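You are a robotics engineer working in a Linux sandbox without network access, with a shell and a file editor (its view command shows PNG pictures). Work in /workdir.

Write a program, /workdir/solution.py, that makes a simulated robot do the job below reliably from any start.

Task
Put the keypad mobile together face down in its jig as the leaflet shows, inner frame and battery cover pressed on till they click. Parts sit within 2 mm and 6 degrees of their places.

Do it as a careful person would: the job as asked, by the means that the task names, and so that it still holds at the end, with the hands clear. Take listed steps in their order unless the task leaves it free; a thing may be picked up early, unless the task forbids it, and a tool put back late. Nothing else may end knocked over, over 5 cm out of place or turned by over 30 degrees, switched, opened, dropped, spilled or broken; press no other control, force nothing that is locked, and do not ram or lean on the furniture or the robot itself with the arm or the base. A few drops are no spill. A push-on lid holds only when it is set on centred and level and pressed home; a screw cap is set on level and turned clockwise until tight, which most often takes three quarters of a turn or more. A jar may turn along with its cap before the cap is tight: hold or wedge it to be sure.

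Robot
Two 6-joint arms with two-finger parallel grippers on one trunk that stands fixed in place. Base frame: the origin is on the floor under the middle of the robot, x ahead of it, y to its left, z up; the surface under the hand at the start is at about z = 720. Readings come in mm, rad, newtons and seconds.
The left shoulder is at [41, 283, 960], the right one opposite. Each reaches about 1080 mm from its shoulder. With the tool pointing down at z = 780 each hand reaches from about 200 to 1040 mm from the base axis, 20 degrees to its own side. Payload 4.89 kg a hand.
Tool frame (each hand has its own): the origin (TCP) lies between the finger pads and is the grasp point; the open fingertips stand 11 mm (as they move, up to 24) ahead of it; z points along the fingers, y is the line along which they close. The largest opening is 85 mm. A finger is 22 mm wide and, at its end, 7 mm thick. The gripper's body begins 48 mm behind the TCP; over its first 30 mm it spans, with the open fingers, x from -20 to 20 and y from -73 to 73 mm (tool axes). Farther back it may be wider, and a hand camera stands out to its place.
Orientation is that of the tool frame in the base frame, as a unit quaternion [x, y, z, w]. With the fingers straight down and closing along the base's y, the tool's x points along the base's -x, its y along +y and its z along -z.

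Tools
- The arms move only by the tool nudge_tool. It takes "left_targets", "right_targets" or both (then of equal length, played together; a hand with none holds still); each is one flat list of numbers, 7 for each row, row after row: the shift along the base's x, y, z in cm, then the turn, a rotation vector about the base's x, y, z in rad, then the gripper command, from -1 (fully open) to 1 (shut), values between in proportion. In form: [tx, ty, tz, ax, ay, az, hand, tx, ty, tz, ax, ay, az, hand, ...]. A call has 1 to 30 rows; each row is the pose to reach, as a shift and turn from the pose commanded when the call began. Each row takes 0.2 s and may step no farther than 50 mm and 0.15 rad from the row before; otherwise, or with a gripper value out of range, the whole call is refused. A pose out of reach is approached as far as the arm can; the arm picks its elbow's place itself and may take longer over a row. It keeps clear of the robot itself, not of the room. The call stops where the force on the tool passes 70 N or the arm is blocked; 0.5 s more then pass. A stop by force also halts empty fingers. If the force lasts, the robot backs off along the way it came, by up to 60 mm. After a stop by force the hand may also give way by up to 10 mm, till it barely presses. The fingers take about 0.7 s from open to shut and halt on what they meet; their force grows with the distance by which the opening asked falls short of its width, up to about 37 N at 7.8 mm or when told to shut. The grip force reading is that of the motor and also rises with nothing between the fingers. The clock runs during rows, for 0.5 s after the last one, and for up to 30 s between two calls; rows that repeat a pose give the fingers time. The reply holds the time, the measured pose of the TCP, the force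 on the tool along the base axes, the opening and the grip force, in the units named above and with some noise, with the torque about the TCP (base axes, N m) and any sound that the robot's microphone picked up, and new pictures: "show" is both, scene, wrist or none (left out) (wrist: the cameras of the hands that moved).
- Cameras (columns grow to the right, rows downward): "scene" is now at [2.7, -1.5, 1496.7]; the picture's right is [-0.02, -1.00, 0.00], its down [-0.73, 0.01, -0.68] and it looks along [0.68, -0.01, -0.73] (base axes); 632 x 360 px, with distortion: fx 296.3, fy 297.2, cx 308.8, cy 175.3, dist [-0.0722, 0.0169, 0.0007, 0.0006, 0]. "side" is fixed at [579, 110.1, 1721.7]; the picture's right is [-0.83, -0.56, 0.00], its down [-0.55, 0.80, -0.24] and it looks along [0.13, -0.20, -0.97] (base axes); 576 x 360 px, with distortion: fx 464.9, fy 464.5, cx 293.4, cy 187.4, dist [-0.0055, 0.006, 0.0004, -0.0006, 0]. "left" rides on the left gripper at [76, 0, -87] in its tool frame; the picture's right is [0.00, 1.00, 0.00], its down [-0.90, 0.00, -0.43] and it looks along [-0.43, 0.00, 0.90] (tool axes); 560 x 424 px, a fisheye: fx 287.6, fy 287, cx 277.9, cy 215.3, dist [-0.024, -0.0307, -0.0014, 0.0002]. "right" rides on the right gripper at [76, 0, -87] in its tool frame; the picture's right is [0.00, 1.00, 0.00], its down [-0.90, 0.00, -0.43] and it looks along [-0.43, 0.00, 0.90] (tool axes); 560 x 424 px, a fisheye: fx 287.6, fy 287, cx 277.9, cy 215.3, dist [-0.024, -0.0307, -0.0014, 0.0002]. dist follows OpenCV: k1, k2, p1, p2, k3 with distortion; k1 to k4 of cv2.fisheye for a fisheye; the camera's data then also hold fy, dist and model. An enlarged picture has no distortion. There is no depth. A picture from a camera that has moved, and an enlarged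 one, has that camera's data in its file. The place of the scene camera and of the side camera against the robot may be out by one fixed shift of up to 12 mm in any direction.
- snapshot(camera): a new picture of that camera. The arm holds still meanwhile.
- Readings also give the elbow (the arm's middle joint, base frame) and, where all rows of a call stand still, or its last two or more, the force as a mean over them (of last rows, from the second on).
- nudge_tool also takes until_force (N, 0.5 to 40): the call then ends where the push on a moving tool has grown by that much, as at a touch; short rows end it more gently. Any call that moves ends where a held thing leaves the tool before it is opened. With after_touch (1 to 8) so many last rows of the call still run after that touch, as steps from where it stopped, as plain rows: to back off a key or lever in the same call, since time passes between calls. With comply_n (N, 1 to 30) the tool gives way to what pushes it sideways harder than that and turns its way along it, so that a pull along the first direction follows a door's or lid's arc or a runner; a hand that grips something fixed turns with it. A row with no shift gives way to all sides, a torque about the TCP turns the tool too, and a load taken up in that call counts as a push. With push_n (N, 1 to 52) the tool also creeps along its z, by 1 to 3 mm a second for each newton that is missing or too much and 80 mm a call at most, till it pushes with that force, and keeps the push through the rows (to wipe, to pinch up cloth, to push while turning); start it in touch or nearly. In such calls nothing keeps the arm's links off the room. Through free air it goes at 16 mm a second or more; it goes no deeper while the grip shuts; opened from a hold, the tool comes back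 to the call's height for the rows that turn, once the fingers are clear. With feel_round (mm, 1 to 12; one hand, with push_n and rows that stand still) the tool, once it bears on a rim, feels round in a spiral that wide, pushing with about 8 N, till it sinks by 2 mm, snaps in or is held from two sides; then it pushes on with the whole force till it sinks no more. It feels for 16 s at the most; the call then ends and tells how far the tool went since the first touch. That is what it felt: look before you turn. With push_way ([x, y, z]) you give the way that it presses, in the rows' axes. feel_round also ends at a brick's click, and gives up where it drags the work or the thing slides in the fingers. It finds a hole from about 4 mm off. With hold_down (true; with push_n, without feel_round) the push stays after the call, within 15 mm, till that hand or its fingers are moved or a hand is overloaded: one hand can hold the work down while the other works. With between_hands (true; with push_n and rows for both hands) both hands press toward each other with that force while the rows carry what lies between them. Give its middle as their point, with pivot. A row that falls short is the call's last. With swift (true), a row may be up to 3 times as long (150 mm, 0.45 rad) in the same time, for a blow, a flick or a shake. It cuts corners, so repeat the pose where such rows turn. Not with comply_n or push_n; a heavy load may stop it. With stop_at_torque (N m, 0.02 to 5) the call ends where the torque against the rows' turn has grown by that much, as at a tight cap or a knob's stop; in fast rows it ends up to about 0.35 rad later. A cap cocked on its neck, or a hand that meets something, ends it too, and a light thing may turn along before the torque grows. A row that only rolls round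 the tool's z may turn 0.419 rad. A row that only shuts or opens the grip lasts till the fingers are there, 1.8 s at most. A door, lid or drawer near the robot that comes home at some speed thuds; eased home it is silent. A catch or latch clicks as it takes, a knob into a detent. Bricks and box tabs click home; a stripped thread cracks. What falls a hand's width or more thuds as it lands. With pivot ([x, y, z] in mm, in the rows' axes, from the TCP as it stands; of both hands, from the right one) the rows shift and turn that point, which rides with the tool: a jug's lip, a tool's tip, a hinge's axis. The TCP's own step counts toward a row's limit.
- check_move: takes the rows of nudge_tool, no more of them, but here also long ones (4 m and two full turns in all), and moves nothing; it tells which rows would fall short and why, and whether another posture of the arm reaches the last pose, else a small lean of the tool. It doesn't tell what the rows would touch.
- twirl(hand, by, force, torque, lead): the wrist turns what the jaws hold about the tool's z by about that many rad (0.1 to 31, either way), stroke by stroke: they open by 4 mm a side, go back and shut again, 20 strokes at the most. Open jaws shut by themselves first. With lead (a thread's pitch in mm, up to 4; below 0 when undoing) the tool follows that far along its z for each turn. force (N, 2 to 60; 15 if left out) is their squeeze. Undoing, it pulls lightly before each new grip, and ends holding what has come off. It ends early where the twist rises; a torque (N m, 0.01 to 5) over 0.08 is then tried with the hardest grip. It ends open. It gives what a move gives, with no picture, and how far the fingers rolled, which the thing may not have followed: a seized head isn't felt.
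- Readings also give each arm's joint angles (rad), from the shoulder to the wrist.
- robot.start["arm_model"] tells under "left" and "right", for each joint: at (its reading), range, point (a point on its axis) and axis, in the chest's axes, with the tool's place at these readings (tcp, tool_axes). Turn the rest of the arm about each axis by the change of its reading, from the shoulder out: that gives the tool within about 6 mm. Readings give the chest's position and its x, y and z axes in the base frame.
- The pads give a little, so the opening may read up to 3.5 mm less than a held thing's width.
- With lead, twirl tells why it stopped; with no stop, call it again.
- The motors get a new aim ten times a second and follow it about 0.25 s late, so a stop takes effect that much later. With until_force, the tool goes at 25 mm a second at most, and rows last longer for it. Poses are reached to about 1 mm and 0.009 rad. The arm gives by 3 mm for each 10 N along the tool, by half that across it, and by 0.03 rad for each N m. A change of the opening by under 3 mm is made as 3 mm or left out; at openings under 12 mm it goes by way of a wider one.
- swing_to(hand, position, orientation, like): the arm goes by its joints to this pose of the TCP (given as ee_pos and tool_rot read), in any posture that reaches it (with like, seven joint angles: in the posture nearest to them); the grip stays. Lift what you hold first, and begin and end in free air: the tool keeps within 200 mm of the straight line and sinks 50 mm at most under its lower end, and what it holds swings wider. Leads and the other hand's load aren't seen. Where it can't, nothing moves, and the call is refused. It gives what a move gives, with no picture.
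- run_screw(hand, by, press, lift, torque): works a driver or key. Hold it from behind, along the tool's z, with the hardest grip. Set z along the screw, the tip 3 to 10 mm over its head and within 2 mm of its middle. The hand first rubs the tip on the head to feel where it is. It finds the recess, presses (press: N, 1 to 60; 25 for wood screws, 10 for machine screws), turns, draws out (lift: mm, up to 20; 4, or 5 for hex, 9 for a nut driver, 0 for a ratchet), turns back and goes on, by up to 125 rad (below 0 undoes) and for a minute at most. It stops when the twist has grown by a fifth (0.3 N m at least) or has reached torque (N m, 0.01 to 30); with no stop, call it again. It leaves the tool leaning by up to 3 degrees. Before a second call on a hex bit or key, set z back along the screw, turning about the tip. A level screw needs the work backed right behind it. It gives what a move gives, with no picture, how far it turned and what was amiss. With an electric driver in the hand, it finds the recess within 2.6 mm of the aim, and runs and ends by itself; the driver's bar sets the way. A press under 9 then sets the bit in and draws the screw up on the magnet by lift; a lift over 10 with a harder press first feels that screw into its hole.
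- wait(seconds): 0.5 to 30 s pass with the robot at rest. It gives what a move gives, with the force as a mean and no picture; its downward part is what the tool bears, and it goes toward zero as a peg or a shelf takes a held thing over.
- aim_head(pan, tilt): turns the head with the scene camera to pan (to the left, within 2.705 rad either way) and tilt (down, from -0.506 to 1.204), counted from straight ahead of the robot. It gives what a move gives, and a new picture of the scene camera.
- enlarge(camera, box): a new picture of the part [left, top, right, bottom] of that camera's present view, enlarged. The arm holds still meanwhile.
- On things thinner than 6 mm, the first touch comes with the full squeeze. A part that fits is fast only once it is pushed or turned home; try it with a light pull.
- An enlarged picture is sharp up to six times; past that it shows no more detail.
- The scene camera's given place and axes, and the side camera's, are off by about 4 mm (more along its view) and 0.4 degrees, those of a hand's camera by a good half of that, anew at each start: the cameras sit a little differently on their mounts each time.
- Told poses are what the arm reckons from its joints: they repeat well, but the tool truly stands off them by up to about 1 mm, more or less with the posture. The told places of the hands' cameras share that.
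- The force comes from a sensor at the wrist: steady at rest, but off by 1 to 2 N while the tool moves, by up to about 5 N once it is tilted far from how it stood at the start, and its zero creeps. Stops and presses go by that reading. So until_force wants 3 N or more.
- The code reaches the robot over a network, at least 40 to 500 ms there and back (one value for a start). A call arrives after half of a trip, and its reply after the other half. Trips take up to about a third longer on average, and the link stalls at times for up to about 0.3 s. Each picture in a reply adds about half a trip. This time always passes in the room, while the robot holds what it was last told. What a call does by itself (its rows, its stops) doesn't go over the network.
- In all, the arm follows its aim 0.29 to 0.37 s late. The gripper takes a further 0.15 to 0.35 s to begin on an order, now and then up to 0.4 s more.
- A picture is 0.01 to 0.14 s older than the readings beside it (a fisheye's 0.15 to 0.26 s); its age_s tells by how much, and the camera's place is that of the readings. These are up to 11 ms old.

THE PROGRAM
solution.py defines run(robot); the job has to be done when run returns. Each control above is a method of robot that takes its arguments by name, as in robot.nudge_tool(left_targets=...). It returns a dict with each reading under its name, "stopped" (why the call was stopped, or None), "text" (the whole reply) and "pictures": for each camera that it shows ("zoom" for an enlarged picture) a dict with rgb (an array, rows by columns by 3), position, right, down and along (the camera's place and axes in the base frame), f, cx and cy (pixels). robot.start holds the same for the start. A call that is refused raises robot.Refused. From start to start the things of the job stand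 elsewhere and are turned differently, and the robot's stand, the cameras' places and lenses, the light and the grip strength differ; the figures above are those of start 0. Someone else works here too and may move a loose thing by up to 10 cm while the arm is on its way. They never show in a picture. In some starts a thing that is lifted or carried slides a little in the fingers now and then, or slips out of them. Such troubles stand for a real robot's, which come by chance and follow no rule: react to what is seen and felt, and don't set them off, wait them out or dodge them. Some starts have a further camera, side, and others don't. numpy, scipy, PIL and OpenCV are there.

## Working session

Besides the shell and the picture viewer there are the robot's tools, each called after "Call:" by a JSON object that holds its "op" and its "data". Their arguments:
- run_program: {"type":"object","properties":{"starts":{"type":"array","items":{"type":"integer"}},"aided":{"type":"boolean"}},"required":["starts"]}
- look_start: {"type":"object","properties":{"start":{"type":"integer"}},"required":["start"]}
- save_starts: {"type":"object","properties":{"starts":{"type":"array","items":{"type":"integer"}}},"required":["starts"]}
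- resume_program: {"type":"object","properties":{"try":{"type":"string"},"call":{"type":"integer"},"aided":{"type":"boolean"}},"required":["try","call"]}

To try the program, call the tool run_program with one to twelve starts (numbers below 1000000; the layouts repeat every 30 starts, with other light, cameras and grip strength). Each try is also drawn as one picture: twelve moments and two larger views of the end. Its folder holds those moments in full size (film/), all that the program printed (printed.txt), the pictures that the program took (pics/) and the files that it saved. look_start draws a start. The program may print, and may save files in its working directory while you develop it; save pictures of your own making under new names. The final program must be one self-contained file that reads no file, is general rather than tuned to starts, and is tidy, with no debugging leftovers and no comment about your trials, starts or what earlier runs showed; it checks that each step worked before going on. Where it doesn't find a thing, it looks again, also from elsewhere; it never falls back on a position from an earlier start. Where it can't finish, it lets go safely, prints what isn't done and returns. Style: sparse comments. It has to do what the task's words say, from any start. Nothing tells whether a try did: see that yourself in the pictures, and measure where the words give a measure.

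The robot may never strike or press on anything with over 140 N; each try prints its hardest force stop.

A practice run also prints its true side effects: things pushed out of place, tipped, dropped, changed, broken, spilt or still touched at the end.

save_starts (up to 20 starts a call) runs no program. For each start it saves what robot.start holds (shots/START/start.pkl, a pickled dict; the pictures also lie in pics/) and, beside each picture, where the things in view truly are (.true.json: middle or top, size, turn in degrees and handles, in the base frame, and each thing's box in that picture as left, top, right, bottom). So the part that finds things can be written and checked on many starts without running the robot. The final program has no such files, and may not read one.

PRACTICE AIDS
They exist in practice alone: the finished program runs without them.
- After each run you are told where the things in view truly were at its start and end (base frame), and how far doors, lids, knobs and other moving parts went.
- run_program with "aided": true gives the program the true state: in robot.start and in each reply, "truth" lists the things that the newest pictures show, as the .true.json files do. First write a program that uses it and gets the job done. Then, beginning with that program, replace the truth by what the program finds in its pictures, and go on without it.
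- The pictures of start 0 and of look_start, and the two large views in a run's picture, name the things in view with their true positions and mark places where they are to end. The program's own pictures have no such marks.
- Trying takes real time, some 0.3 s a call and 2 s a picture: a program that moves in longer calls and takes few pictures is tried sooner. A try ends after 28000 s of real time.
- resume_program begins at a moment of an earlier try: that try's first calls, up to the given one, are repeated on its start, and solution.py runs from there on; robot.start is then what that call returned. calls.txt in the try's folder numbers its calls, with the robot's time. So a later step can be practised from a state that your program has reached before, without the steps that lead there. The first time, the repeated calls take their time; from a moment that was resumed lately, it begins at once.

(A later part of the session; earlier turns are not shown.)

View /workdir/runs/002_start0/pics/001_zoom.png

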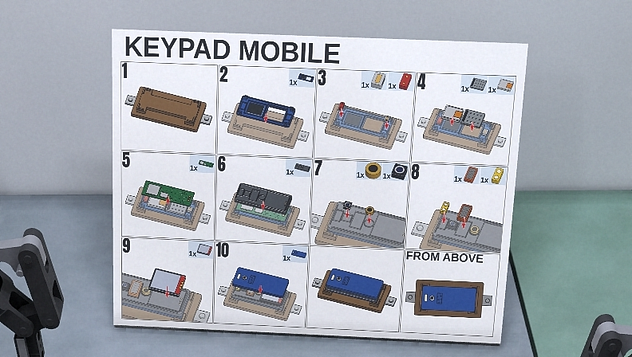

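View /workdir/runs/002_start0/pics/002_zoom.png

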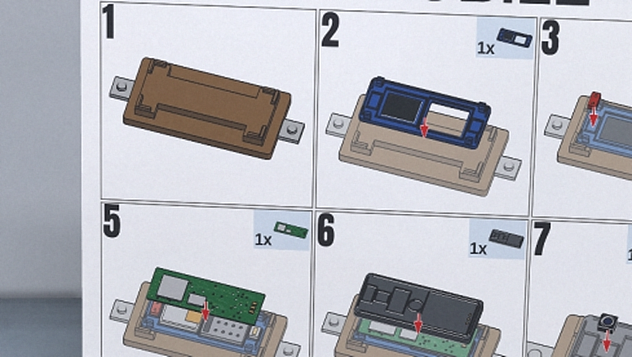

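View /workdir/runs/002_start0/film.png

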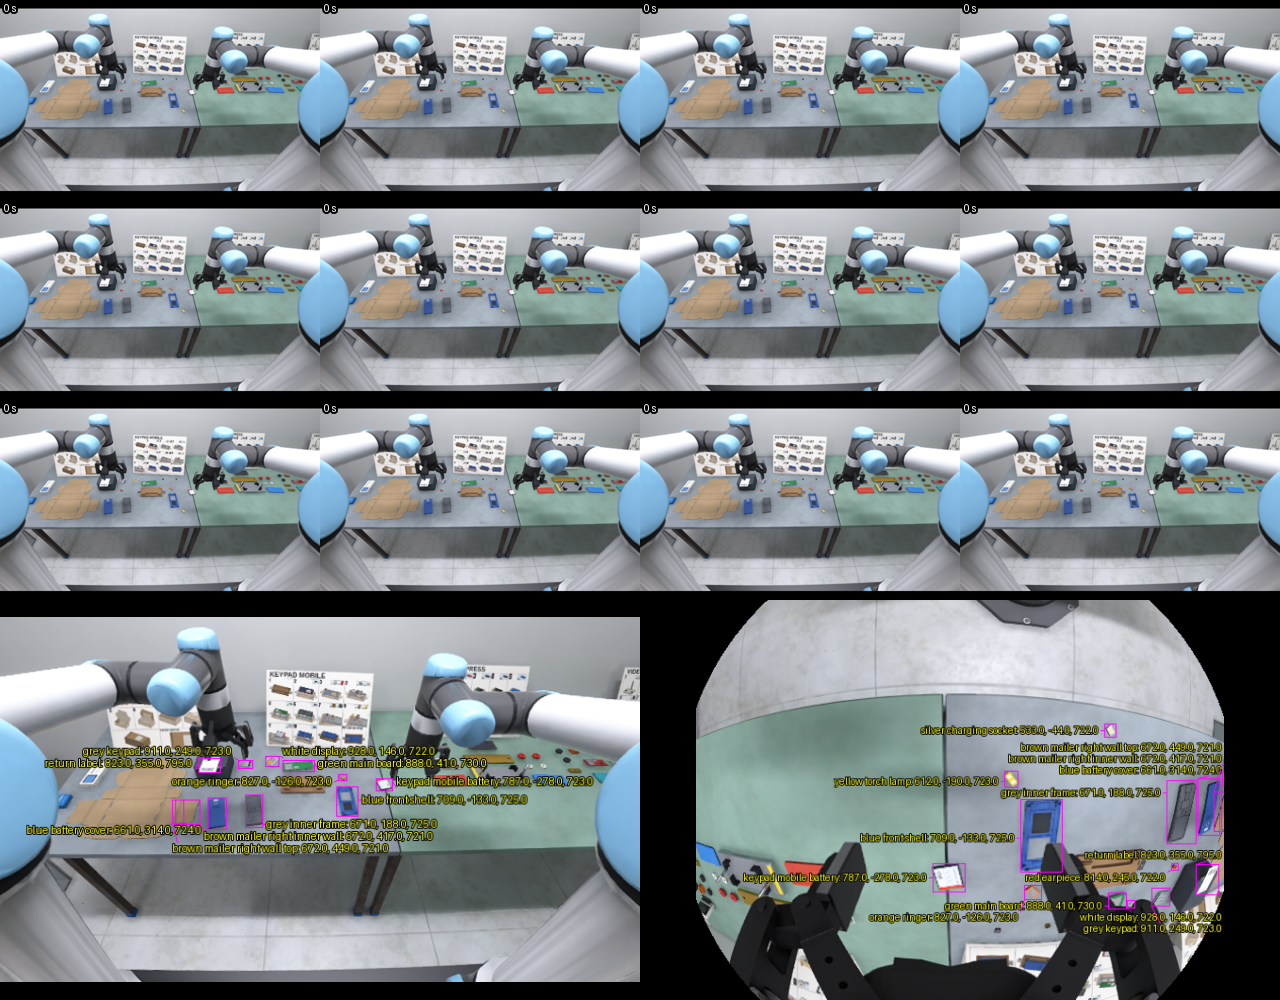

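```bash
cd /workdir; cat > ov.py <<'E'
import pickle, json, numpy as np, glob
from PIL import Image
for s in range(20):
    st=pickle.load(open(f'shots/{s}/start.pkl','rb'))
    T={}
    for f in glob.glob(f'shots/{s}/pics/*.true.json'):
        d=json.load(open(f))
        if isinstance(d,dict): d=d.get('things',d)
        for t in d: T[t['name']]=t
    print('==',s, st['left_ee_pos'], st['right_ee_pos'], st['head pan, tilt'], st['chest position'], list(st['pictures']))
    for n,t in T.items():
        print('   ',n,t.get('centre'),t.get('size'),t.get('yaw'),t.get('tilt'),t.get('foot_top_z'))
E
python3 ov.py | head -230; cat shots/0/pics/000_side.true.json | head -c 600
```

```text
== 0 [608.7, 209.0, 1012.8] [562.5, -266.0, 979.4] [-0.017, 0.82] [-0.2, 0.0, 959.9] ['scene', 'right', 'left', 'side']
    blue front shell [709.0, -133.0, 725.0] [128.0, 56.0, 10.0] 4.0 0 [720.0, 730.0]
    red earpiece [814.0, 245.0, 722.0] [9.0, 18.0, 5.0] -19.0 0 [720.0, 725.0]
    silver charging socket [533.0, -44.0, 722.0] [10.0, 14.0, 5.0] -48.0 0 [720.0, 725.0]
    white display [928.0, 146.0, 722.0] [42.0, 36.0, 5.0] 146.0 0 [720.0, 725.0]
    grey keypad [911.0, 249.0, 723.0] [46.0, 40.0, 7.0] 83.0 0 [720.0, 727.0]
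    green main board [888.0, 41.0, 730.0] [120.0, 44.0, 3.0] -82.0 0 [728.0, 731.0]
    yellow torch lamp [612.0, -190.0, 723.0] [9.0, 20.0, 6.0] 129.0 0 [720.0, 725.0]
    black phone camera [939.0, -180.0, 723.0] [12.0, 12.0, 5.0] -93.0 0 [720.0, 725.0]
    gold vibration motor [936.0, -72.0, 723.0] [13.0, 13.0, 6.0] -107.0 0 [720.0, 725.0]
    orange ringer [827.0, -126.0, 723.0] [16.0, 30.0, 6.0] 133.0 0 [720.0, 725.0]
    keypad mobile battery [787.0, -278.0, 723.0] [52.0, 44.0, 6.0] 12.0 0 [720.0, 725.0]
    grey inner frame [671.0, 188.0, 725.0] [128.0, 56.0, 9.0] 8.0 0 [720.0, 729.0]
    blue battery cover [661.0, 314.0, 724.0] [128.0, 56.0, 7.0] -168.0 0 [720.0, 727.0]
    return label [823.0, 355.0, 795.0] [60.0, 80.0, 0.0] -90.0 0 [795.0, 796.0]
    brown mailer right inner wall [672.0, 417.0, 721.0] None None None None
    brown mailer right wall top [672.0, 449.0, 721.0] None None None None
== 1 [551.4, 104.0, 1055.5] [580.7, -261.3, 976.7] [0.033, 0.845] [0.0, 0.2, 960.0] ['scene', 'right', 'left', 'side']
    blue front shell [693.0, -237.0, 725.0] [128.0, 56.0, 10.0] -161.0 0 [720.0, 730.0]
    red earpiece [638.0, 27.0, 722.0] [9.0, 18.0, 5.0] 41.0 0 [720.0, 725.0]
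    silver charging socket [832.0, 88.0, 722.0] [10.0, 14.0, 5.0] -64.0 0 [720.0, 725.0]
    white display [733.0, 18.0, 722.0] [42.0, 36.0, 5.0] 144.0 0 [720.0, 725.0]
    grey keypad [913.0, 78.0, 723.0] [46.0, 40.0, 7.0] 36.0 0 [720.0, 727.0]
    green main board [909.0, -84.0, 730.0] [120.0, 44.0, 3.0] -79.0 0 [728.0, 731.0]
    yellow torch lamp [751.0, -328.0, 723.0] [9.0, 20.0, 6.0] 57.0 0 [720.0, 725.0]
    black phone camera [693.0, -97.0, 723.0] [12.0, 12.0, 5.0] 68.0 0 [720.0, 725.0]
    gold vibration motor [881.0, -323.0, 723.0] [13.0, 13.0, 6.0] -23.0 0 [720.0, 725.0]
    orange ringer [637.0, -73.0, 723.0] [16.0, 30.0, 6.0] -70.0 0 [720.0, 725.0]
    keypad mobile battery [870.0, -201.0, 723.0] [52.0, 44.0, 6.0] -106.0 0 [720.0, 725.0]
    grey inner frame [560.0, -108.0, 725.0] [128.0, 56.0, 9.0] -93.0 0 [720.0, 729.0]
    blue battery cover [723.0, 167.0, 724.0] [128.0, 56.0, 7.0] 167.0 0 [720.0, 727.0]
    return label [823.0, 255.0, 795.0] [60.0, 80.0, 0.0] -90.0 0 [795.0, 796.0]
    brown mailer right inner wall [672.0, 317.0, 721.0] None None None None
    brown mailer right wall top [672.0, 349.0, 721.0] None None None None
== 2 [599.5, 356.5, 1041.9] [556.1, -71.2, 1026.8] [0.168, 0.768] [0.2, -0.1, 960.0] ['scene', 'right', 'left', 'side']
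    blue front shell [747.0, -59.0, 725.0] [128.0, 56.0, 10.0] 31.0 0 [720.0, 730.0]
    red earpiece [942.0, 190.0, 722.0] [9.0, 18.0, 5.0] -142.0 0 [720.0, 725.0]
    silver charging socket [645.0, 174.0, 722.0] [10.0, 14.0, 5.0] -68.0 0 [720.0, 725.0]
    white display [818.0, 121.0, 722.0] [42.0, 36.0, 5.0] 126.0 0 [720.0, 725.0]
    grey keypad [943.0, 329.0, 723.0] [46.0, 40.0, 7.0] -33.0 0 [720.0, 727.0]
    green main board [1010.0, 84.0, 730.0] [120.0, 44.0, 3.0] -95.0 0 [728.0, 731.0]
    yellow torch lamp [830.0, 243.0, 723.0] [9.0, 20.0, 6.0] 52.0 0 [720.0, 725.0]
    black phone camera [713.0, 24.0, 723.0] [12.0, 12.0, 5.0] -6.0 0 [720.0, 725.0]
    gold vibration motor [766.0, 219.0, 723.0] [13.0, 13.0, 6.0] 23.0 0 [720.0, 725.0]
    orange ringer [990.0, 176.0, 723.0] [16.0, 30.0, 6.0] -100.0 0 [720.0, 725.0]
    keypad mobile battery [733.0, 96.0, 723.0] [52.0, 44.0, 6.0] -71.0 0 [720.0, 725.0]
    grey inner frame [771.0, 341.0, 725.0] [128.0, 56.0, 9.0] -88.0 0 [720.0, 729.0]
    blue battery cover [636.0, 272.0, 724.0] [128.0, 56.0, 7.0] -85.0 0 [720.0, 727.0]
    brown mailer right inner wall [772.0, 517.0, 721.0] None None None None
    brown mailer right front ear [687.0, 590.0, 721.0] None None None None
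    brown mailer right wall top [772.0, 549.0, 721.0] None None None None
== 3 [691.5, 284.8, 1039.2] [620.4, -281.7, 960.4] [-0.031, 0.805] [0.0, -0.2, 960.1] ['scene', 'right', 'left', 'side']
    blue front shell [774.0, 81.0, 725.0] [128.0, 56.0, 10.0] -110.0 0 [720.0, 730.0]
    red earpiece [906.0, -92.0, 722.0] [9.0, 18.0, 5.0] 13.0 0 [720.0, 725.0]
    silver charging socket [960.0, 182.0, 722.0] [10.0, 14.0, 5.0] -84.0 0 [720.0, 725.0]
    white display [763.0, -35.0, 722.0] [42.0, 36.0, 5.0] -142.0 0 [720.0, 725.0]
    grey keypad [769.0, 225.0, 723.0] [46.0, 40.0, 7.0] 103.0 0 [720.0, 727.0]
    green main board [916.0, 70.0, 730.0] [120.0, 44.0, 3.0] -77.0 0 [728.0, 731.0]
    yellow torch lamp [915.0, -53.0, 723.0] [9.0, 20.0, 6.0] -108.0 0 [720.0, 725.0]
    black phone camera [726.0, -177.0, 723.0] [12.0, 12.0, 5.0] -7.0 0 [720.0, 725.0]
    gold vibration motor [752.0, -126.0, 723.0] [13.0, 13.0, 6.0] -28.0 0 [720.0, 725.0]
    orange ringer [811.0, -226.0, 723.0] [16.0, 30.0, 6.0] -158.0 0 [720.0, 725.0]
    keypad mobile battery [977.0, -260.0, 723.0] [52.0, 44.0, 6.0] 45.0 0 [720.0, 725.0]
    grey inner frame [626.0, -107.0, 725.0] [128.0, 56.0, 9.0] 4.0 0 [720.0, 729.0]
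    blue battery cover [648.0, 29.0, 724.0] [128.0, 56.0, 7.0] 65.0 0 [720.0, 727.0]
    return label [873.0, 305.0, 795.0] [60.0, 80.0, 0.0] -90.0 0 [795.0, 796.0]
    brown mailer right inner wall [722.0, 367.0, 721.0] None None None None
    brown mailer right wall top [722.0, 399.0, 721.0] None None None None
== 4 [567.1, 250.9, 988.8] [546.3, -124.0, 972.8] [0.215, 0.84] [-0.1, -0.0, 959.8] ['scene', 'right', 'left', 'side']
    blue front shell [691.0, 56.0, 725.0] [128.0, 56.0, 10.0] -122.0 0 [720.0, 730.0]
    red earpiece [742.0, -69.0, 722.0] [9.0, 18.0, 5.0] 152.0 0 [720.0, 725.0]
    silver charging socket [600.0, -61.0, 722.0] [10.0, 14.0, 5.0] 74.0 0 [720.0, 725.0]
    white display [789.0, 208.0, 722.0] [42.0, 36.0, 5.0] 70.0 0 [720.0, 725.0]
    grey keypad [938.0, 223.0, 723.0] [46.0, 40.0, 7.0] -87.0 0 [720.0, 727.0]
    green main board [962.0, 119.0, 730.0] [120.0, 44.0, 3.0] -102.0 0 [728.0, 731.0]
    yellow torch lamp [825.0, -83.0, 723.0] [9.0, 20.0, 6.0] -113.0 0 [720.0, 725.0]
    black phone camera [868.0, 182.0, 723.0] [12.0, 12.0, 5.0] -21.0 0 [720.0, 725.0]
    gold vibration motor [868.0, -110.0, 723.0] [13.0, 13.0, 6.0] -29.0 0 [720.0, 725.0]
    orange ringer [749.0, -142.0, 723.0] [16.0, 30.0, 6.0] -131.0 0 [720.0, 725.0]
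    keypad mobile battery [822.0, -133.0, 723.0] [52.0, 44.0, 6.0] 91.0 0 [720.0, 725.0]
    grey inner frame [962.0, -71.0, 725.0] [128.0, 56.0, 9.0] 112.0 0 [720.0, 729.0]
    blue battery cover [671.0, 244.0, 724.0] [128.0, 56.0, 7.0] -116.0 0 [720.0, 727.0]
    brown mailer right inner wall [722.0, 467.0, 721.0] None None None None
    return label [873.0, 405.0, 795.0] [60.0, 80.0, 0.0] -90.0 0 [795.0, 796.0]
    brown mailer right wall top [722.0, 499.0, 721.0] None None None None
== 5 [654.0, 182.7, 1056.0] [675.5, -398.2, 996.6] [-0.159, 0.81] [0.2, -0.1, 960.0] ['scene', 'right', 'left', 'side']
    blue front shell [752.0, -8.0, 725.0] [128.0, 56.0, 10.0] -93.0 0 [720.0, 730.0]
    red earpiece [610.0, -65.0, 722.0] [9.0, 18.0, 5.0] 10.0 0 [720.0, 725.0]
    silver charging socket [624.0, 132.0, 722.0] [10.0, 14.0, 5.0] -29.0 0 [720.0, 725.0]
    white display [586.0, -2.0, 722.0] [42.0, 36.0, 5.0] -76.0 0 [720.0, 725.0]
    grey keypad [916.0, 95.0, 723.0] [46.0, 40.0, 7.0] -156.0 0 [720.0, 727.0]
    green main board [935.0, -24.0, 730.0] [120.0, 44.0, 3.0] -68.0 0 [728.0, 731.0]
    yellow torch lamp [880.0, -187.0, 723.0] [9.0, 20.0, 6.0] 54.0 0 [720.0, 725.0]
    black phone camera [844.0, -224.0, 723.0] [12.0, 12.0, 5.0] -79.0 0 [720.0, 725.0]
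    orange ringer [632.0, -123.0, 723.0] [16.0, 30.0, 6.0] 177.0 0 [720.0, 725.0]
    keypad mobile battery [815.0, -338.0, 723.0] [52.0, 44.0, 6.0] 37.0 0 [720.0, 725.0]
    grey inner frame [686.0, -258.0, 725.0] [128.0, 56.0, 9.0] 34.0 0 [720.0, 729.0]
    blue battery cover [675.0, 90.0, 724.0] [128.0, 56.0, 7.0] -90.0 0 [720.0, 727.0]
    return label [873.0, 255.0, 795.0] [60.0, 80.0, 0.0] -90.0 0 [795.0, 796.0]
    brown mailer right inner wall [722.0, 317.0, 721.0] None None None None
    brown mailer right wall top [722.0, 349.0, 721.0] None None None None
    brown mailer right front ear [637.0, 390.0, 721.0] None None None None
== 6 [644.7, 350.6, 991.1] [555.2, -78.0, 1040.1] [0.168, 0.836] [0.2, 0.0, 959.9] ['scene', 'right', 'left', 'side']
    blue front shell [639.0, 115.0, 725.0] [128.0, 56.0, 10.0] -105.0 0 [720.0, 730.0]
    red earpiece [551.0, -68.0, 722.0] [9.0, 18.0, 5.0] 140.0 0 [720.0, 725.0]
    silver charging socket [493.0, 184.0, 722.0] [10.0, 14.0, 5.0] -170.0 0 [720.0, 725.0]
    white display [761.0, 221.0, 722.0] [42.0, 36.0, 5.0] 103.0 0 [720.0, 725.0]
    grey keypad [630.0, -30.0, 723.0] [46.0, 40.0, 7.0] -111.0 0 [720.0, 727.0]
    green main board [835.0, 90.0, 730.0] [120.0, 44.0, 3.0] -90.0 0 [728.0, 731.0]
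    yellow torch lamp [881.0, 165.0, 723.0] [9.0, 20.0, 6.0] -114.0 0 [720.0, 725.0]
    black phone camera [871.0, -162.0, 723.0] [12.0, 12.0, 5.0] 149.0 0 [720.0, 725.0]
    gold vibration motor [810.0, -173.0, 723.0] [13.0, 13.0, 6.0] -151.0 0 [720.0, 725.0]
    orange ringer [582.0, -129.0, 723.0] [16.0, 30.0, 6.0] 11.0 0 [720.0, 725.0]
    keypad mobile battery [753.0, -147.0, 723.0] [52.0, 44.0, 6.0] -15.0 0 [720.0, 725.0]
    grey inner frame [653.0, -161.0, 725.0] [128.0, 56.0, 9.0] -87.0 0 [720.0, 729.0]
    blue battery cover [672.0, 274.0, 724.0] [128.0, 56.0, 7.0] 102.0 0 [720.0, 727.0]
    return label [773.0, 405.0, 795.0] [60.0, 80.0, 0.0] -90.0 0 [795.0, 796.0]
    brown mailer right inner wall [622.0, 467.0, 721.0] None None None None
    label feeder [816.0, 405.0, 757.0] [120.0, 118.0, 75.0] -90.0 0 [720.0, 795.0]
== 7 [590.0, 319.9, 1003.9] [684.2, -305.1, 1016.6] [-0.086, 0.777] [0.0, -0.0, 960.1] ['scene', 'right', 'left', 'side']
    blue front shell [768.0, 8.0, 725.0] [128.0, 56.0, 10.0] -8.0 0 [720.0, 730.0]
    red earpiece [924.0, 132.0, 722.0] [9.0, 18.0, 5.0] -38.0 0 [720.0, 725.0]
    silver charging socket [769.0, -133.0, 722.0] [10.0, 14.0, 5.0] 173.0 0 [720.0, 725.0]
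    white display [830.0, 234.0, 722.0] [42.0, 36.0, 5.0] 139.0 0 [720.0, 725.0]
    grey keypad [987.0, 182.0, 723.0] [46.0, 40.0, 7.0] 101.0 0 [720.0, 727.0]
    green main board [996.0, -15.0, 730.0] [120.0, 44.0, 3.0] -92.0 0 [728.0, 731.0]
    yellow torch lamp [815.0, -153.0, 723.0] [9.0, 20.0, 6.0] 169.0 0 [720.0, 725.0]
    black phone camera [962.0, -111.0, 723.0] [12.0, 12.0, 5.0] -18.0 0 [720.0, 725.0]
    gold vibration motor [955.0, -275.0, 723.0] [13.0, 13.0, 6.0] -108.0 0 [720.0, 725.0]
    orange ringer [872.0, -226.0, 723.0] [16.0, 30.0, 6.0] 98.0 0 [720.0, 725.0]
    keypad mobile battery [947.0, -201.0, 723.0] [52.0, 44.0, 6.0] 146.0 0 [720.0, 725.0]
    grey inner frame [672.0, -170.0, 725.0] [128.0, 56.0, 9.0] 39.0 0 [720.0, 729.0]
    blue battery cover [734.0, 180.0, 724.0] [128.0, 56.0, 7.0] -88.0 0 [720.0, 727.0]
    brown mailer right front ear [687.0, 440.0, 721.0] None None None None
    brown mailer right inner wall [772.0, 367.0, 721.0] None None None None
    brown mailer right wall top [772.0, 399.0, 721.0] None None None None
== 8 [620.5, 220.8, 1011.1] [604.5, -194.9, 1066.8] [-0.096, 0.85] [0.1, -0.0, 959.8] ['scene', 'right', 'left', 'side']
    blue front shell [761.0, 57.0, 725.0] [128.0, 56.0, 10.0] -90.0 0 [720.0, 730.0]
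    red earpiece [921.0, -201.0, 722.0] [9.0, 18.0, 5.0] -23.0 0 [720.0, 725.0]
    silver charging socket [678.0, -87.0, 722.0] [10.0, 14.0, 5.0] -79.0 0 [720.0, 725.0]
    white display [967.0, 168.0, 722.0] [42.0, 36.0, 5.0] -176.0 0 [720.0, 725.0]
    grey keypad [889.0, 154.0, 723.0] [46.0, 40.0, 7.0] 95.0 0 [720.0, 727.0]
    green main board [935.0, -10.0, 730.0] [120.0, 44.0, 3.0] -90.0 0 [728.0, 731.0]
    yellow torch lamp [736.0, -49.0, 723.0] [9.0, 20.0, 6.0] -1.0 0 [720.0, 725.0]
    black phone camera [775.0, -39.0, 723.0] [12.0, 12.0, 5.0] -137.0 0 [720.0, 725.0]
    gold vibration motor [698.0, -41.0, 723.0] [13.0, 13.0, 6.0] 41.0 0 [720.0, 725.0]
    orange ringer [853.0, -182.0, 723.0] [16.0, 30.0, 6.0] 103.0 0 [720.0, 725.0]
    keypad mobile battery [981.0, 84.0, 723.0] [52.0, 44.0, 6.0] 173.0 0 [720.0, 725.0]
    grey inner frame [655.0, -169.0, 725.0] [128.0, 56.0, 9.0] -178.0 0 [720.0, 729.0]
    blue battery cover [668.0, 224.0, 724.0] [128.0, 56.0, 7.0] 167.0 0 [720.0, 727.0]
    brown mailer right inner wall [722.0, 367.0, 721.0] None None None None
    return label [873.0, 305.0, 795.0] [60.0, 80.0, 0.0] -90.0 0 [795.0, 796.0]
    brown mailer right wall top [722.0, 399.0, 721.0] None None None None
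== 9 [627.8, 182.0, 981.4] [717.6, -368.9, 993.0] [-0.07, 0.876] [0.2, -0.1, 960.0] ['scene', 'right', 'left', 'side']
    blue front shell [650.0, -234.0, 725.0] [128.0, 56.0, 10.0] -119.0 0 [720.0, 730.0]
    red earpiece [844.0, 127.0, 722.0] [9.0, 18.0, 5.0] -140.0 0 [720.0, 725.0]
    silver charging socket [555.0, -35.0, 722.0] [10.0, 14.0, 5.0] -91.0 0 [720.0, 725.0]
    white display [610.0, -92.0, 722.0] [42.0, 36.0, 5.0] -115.0 0 [720.0, 725.0]
    grey keypad [834.0, 71.0, 723.0] [46.0, 40.0, 7.0] 20.0 0 [720.0, 727.0]
    green main board [857.0, -67.0, 730.0] [120.0, 44.0, 3.0] -95.0 0 [728.0, 731.0]
    yellow torch lamp [803.0, -5.0, 723.0] [9.0, 20.0, 6.0] 72.0 0 [720.0, 725.0]
    black phone camera [682.0, 23.0, 723.0] [12.0, 12.0, 5.0] -143.0 0 [720.0, 725.0]
    gold vibration motor [749.0, -239.0, 723.0] [13.0, 13.0, 6.0] 130.0 0 [720.0, 725.0]
    orange ringer [805.0, -168.0, 723.0] [16.0, 30.0, 6.0] 102.0 0 [720.0, 725.0]
    keypad mobile battery [759.0, -298.0, 723.0] [52.0, 44.0, 6.0] -35.0 0 [720.0, 725.0]
    grey inner frame [489.0, 7.0, 725.0] [128.0, 56.0, 9.0] -83.0 0 [720.0, 729.0]
    blue battery cover [599.0, 189.0, 724.0] [128.0, 56.0, 7.0] 50.0 0 [720.0, 727.0]
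    return label [773.0, 255.0, 795.0] [60.0, 80.0, 0.0] -90.0 0 [795.0, 796.0]
    brown mailer right inner wall [622.0, 317.0, 721.0] None None None None
    label feeder [816.0, 255.0, 757.0] [120.0, 118.0, 75.0] -90.0 0 [720.0, 795.0]
== 10 [661.0, 265.4, 1035.4] [599.4, -182.5, 1056.8] [0.15, 0.799] [0.0, -0.1, 960.1] ['scene', 'right', 'left', 'side']
    blue front shell [799.0, 239.0, 725.0] [128.0, 56.0, 10.0] -98.0 0 [720.0, 730.0]
    red earpiece [767.0, -16.0, 722.0] [9.0, 18.0, 5.0] 44.0 0 [720.0, 725.0]
    silver charging socket [871.0, -121.0, 722.0] [10.0, 14.0, 5.0] -97.0 0 [720.0, 725.0]
    white display [859.0, -179.0, 722.0] [42.0, 36.0, 5.0] -70.0 0 [720.0, 725.0]
    grey keypad [693.0, 198.0, 723.0] [46.0, 40.0, 7.0] 164.0 0 [720.0, 727.0]
    green main board [968.0, 75.0, 730.0] [120.0, 44.0, 3.0] -85.0 0 [728.0, 731.0]
    yellow torch lamp [751.0, -85.0, 723.0] [9.0, 20.0, 6.0] 167.0 0 [720.0, 725.0]
    black phone camera [922.0, -180.0, 723.0] [12.0, 12.0, 5.0] -86.0 0 [720.0, 725.0]
    gold vibration motor [794.0, -194.0, 723.0] [13.0, 13.0, 6.0] -179.0 0 [720.0, 725.0]
    orange ringer [659.0, -142.0, 723.0] [16.0, 30.0, 6.0] -18.0 0 [720.0, 725.0]
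    keypad mobile battery [986.0, -45.0, 723.0] [52.0, 44.0, 6.0] 85.0 0 [720.0, 725.0]
    grey inner frame [673.0, 14.0, 725.0] [128.0, 56.0, 9.0] 89.0 0 [720.0, 729.0]
    blue battery cover [646.0, 313.0, 724.0] [128.0, 56.0, 7.0] 3.0 0 [720.0, 727.0]
    return label [873.0, 355.0, 795.0] [60.0, 80.0, 0.0] -90.0 0 [795.0, 796.0]
    brown mailer right inner wall [722.0, 417.0, 721.0] None None None None
    brown mailer right wall top [722.0, 449.0, 721.0] None None None None
== 11 [650.1, 237.5, 1049.3] [654.9, -359.1, 1069.2] [-0.093, 0.833] [0.2, 0.1, 959.9] ['scene', 'right', 'left', 'side']
    blue front shell [645.0, -280.0, 725.0] [128.0, 56.0, 10.0] -8.0 0 [720.0, 730.0]
    red earpiece [748.0, 30.0, 722.0] [9.0, 18.0, 5.0] -151.0 0 [720.0, 725.0]
    silver charging socket [572.0, 166.0, 722.0] [10.0, 14.0, 5.0] -131.0 0 [720.0, 725.0]
    white display [769.0, 159.0, 722.0] [42.0, 36.0, 5.0] 96.0 0 [720.0, 725.0]
    grey keypad [813.0, 76.0, 723.0] [46.0, 40.0, 7.0] -113.0 0 [720.0, 727.0]
    green main board [894.0, -19.0, 730.0] [120.0, 44.0, 3.0] -93.0 0 [728.0, 731.0]
    yellow torch lamp [626.0, -187.0, 723.0] [9.0, 20.0, 6.0] -52.0 0 [720.0, 725.0]
    black phone camera [739.0, -31.0, 723.0] [12.0, 12.0, 5.0] 140.0 0 [720.0, 725.0]
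    gold vibration motor [839.0, -251.0, 723.0] [13.0, 13.0, 6.0] 61.0 0 [720.0, 725.0]
    orange ringer [862.0, -117.0, 723.0] [16.0, 30.0, 6.0] -81.0 0 [720.0, 725.0]
    keypad mobile battery [856.0, -179.0, 723.0] [52.0, 44.0, 6.0] -125.0 0 [720.0, 725.0]
    grey inner frame [597.0, -57.0, 725.0] [128.0, 56.0, 9.0] -78.0 0 [720.0, 729.0]
    blue battery cover [647.0, 118.0, 724.0] [128.0, 56.0, 7.0] -78.0 0 [720.0, 727.0]
    return label [823.0, 255.0, 795.0] [60.0, 80.0, 0.0] -90.0 0 [795.0, 796.0]
    brown mailer right inner wall [672.0, 317.0, 721.0] None None None None
    brown mailer right wall top [672.0, 349.0, 721.0] None None None None
== 12 [616.8, 267.5, 964.2] [679.6, -345.4, 1010.5] [-0.01, 0.775] [0.0, 0.0, 960.1] ['scene', 'right', 'left', 'side']
    blue front shell [810.0, -251.0, 725.0] [128.0, 56.0, 10.0] 153.0 0 [720.0, 730.0]
    red earpiece [877.0, 210.0, 722.0] [9.0, 18.0, 5.0] -14.0 0 [720.0, 725.0]
    silver charging socket [832.0, 75.0, 722.0] [10.0, 14.0, 5.0] 90.0 0 [720.0, 725.0]
    white display [822.0, 133.0, 722.0] [42.0, 36.0, 5.0] 108.0 0 [720.0, 725.0]
    grey keypad [786.0, 24.0, 723.0] [46.0, 40.0, 7.0] 12.0 0 [720.0, 727.0]
    green main board [992.0, 73.0, 730.0] [120.0, 44.0, 3.0] -85.0 0 [728.0, 731.0]
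    yellow torch lamp [945.0, -224.0, 723.0] [9.0, 20.0, 6.0] 120.0 0 [720.0, 725.0]
    black phone camera [860.0, -157.0, 723.0] [12.0, 12.0, 5.0] -25.0 0 [720.0, 725.0]
    orange ringer [796.0, -33.0, 723.0] [16.0, 30.0, 6.0] 146.0 0 [720.0, 725.0]
    keypad mobile battery [919.0, -134.0, 723.0] [52.0, 44.0, 6.0] 32.0 0 [720.0, 725.0]
    grey inner frame [706.0, 183.0, 725.0] [128.0, 56.0, 9.0] 68.0 0 [720.0, 729.0]
    blue battery cover [699.0, -72.0, 724.0] [128.0, 56.0, 7.0] -7.0 0 [720.0, 727.0]
    brown mailer right inner wall [772.0, 417.0, 721.0] None None None None
    brown mailer right front ear [687.0, 490.0, 721.0] None None None None
    brown mailer right wall top [772.0, 449.0, 721.0] None None None None
    brown mailer right outer wall [772.0, 482.0, 721.0] None None None None
== 13 [522.9, 201.7, 1051.2] [506.2, -242.2, 1038.6] [0.084, 0.808] [0.0, -0.1, 960.1] ['scene', 'right', 'left', 'side']
    blue front shell [763.0, 21.0, 725.0] [128.0, 56.0, 10.0] -146.0 0 [720.0, 730.0]
    red earpiece [766.0, 106.0, 722.0] [9.0, 18.0, 5.0] -14.0 0 [720.0, 725.0]
    silver charging socket [811.0, -125.0, 722.0] [10.0, 14.0, 5.0] -144.0 0 [720.0, 725.0]
    white display [933.0, 164.0, 722.0] [42.0, 36.0, 5.0] -89.0 0 [720.0, 725.0]
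    grey keypad [1000.0, -117.0, 723.0] [46.0, 40.0, 7.0] 27.0 0 [720.0, 727.0]
    green main board [997.0, 54.0, 730.0] [120.0, 44.0, 3.0] -95.0 0 [728.0, 731.0]
    yellow torch lamp [812.0, -81.0, 723.0] [9.0, 20.0, 6.0] -110.0 0 [720.0, 725.0]
    black phone camera [638.0, 17.0, 723.0] [12.0, 12.0, 5.0] 37.0 0 [720.0, 725.0]
{"time_s": 0.0, "things": [{"name": "blue front shell", "centre": [709.0, -133.0, 725.0], "size": [128.0, 56.0, 10.0], "yaw": 4.0, "tilt": 0, "foot_top_z": [720.0, 730.0], "box": [281, 154, 341, 202]}, {"name": "red earpiece", "centre": [814.0, 245.0, 722.0], "size": [9.0, 18.0, 5.0], "yaw": -19.0, "tilt": 0, "foot_top_z": [720.0, 725.0], "box": [165, 291, 174, 299]}, {"name": "silver charging socket", "centre": [533.0, -44.0, 722.0], "size": [10.0, 14.0, 5.0], "yaw": -48.0, "tilt": 0, "foot_top_z": [720.0, 725.0], "box": [352, 253, 360, 258]}, {"name": "white display", "centre": [928.0, 146.0
```

```bash
cd /workdir; mkdir -p tmp; python3 -c "
from PIL import Image
for k in range(2):
    W=Image.new('RGB',(632*3,360*4))
    for i in range(10):
        W.paste(Image.open(f'shots/{k*10+i}/pics/000_scene.png').resize((632,360)),((i%3)*632,(i//3)*360))
    W.save(f'tmp/ov{k}.png')
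"
```

```text
(no output)
```

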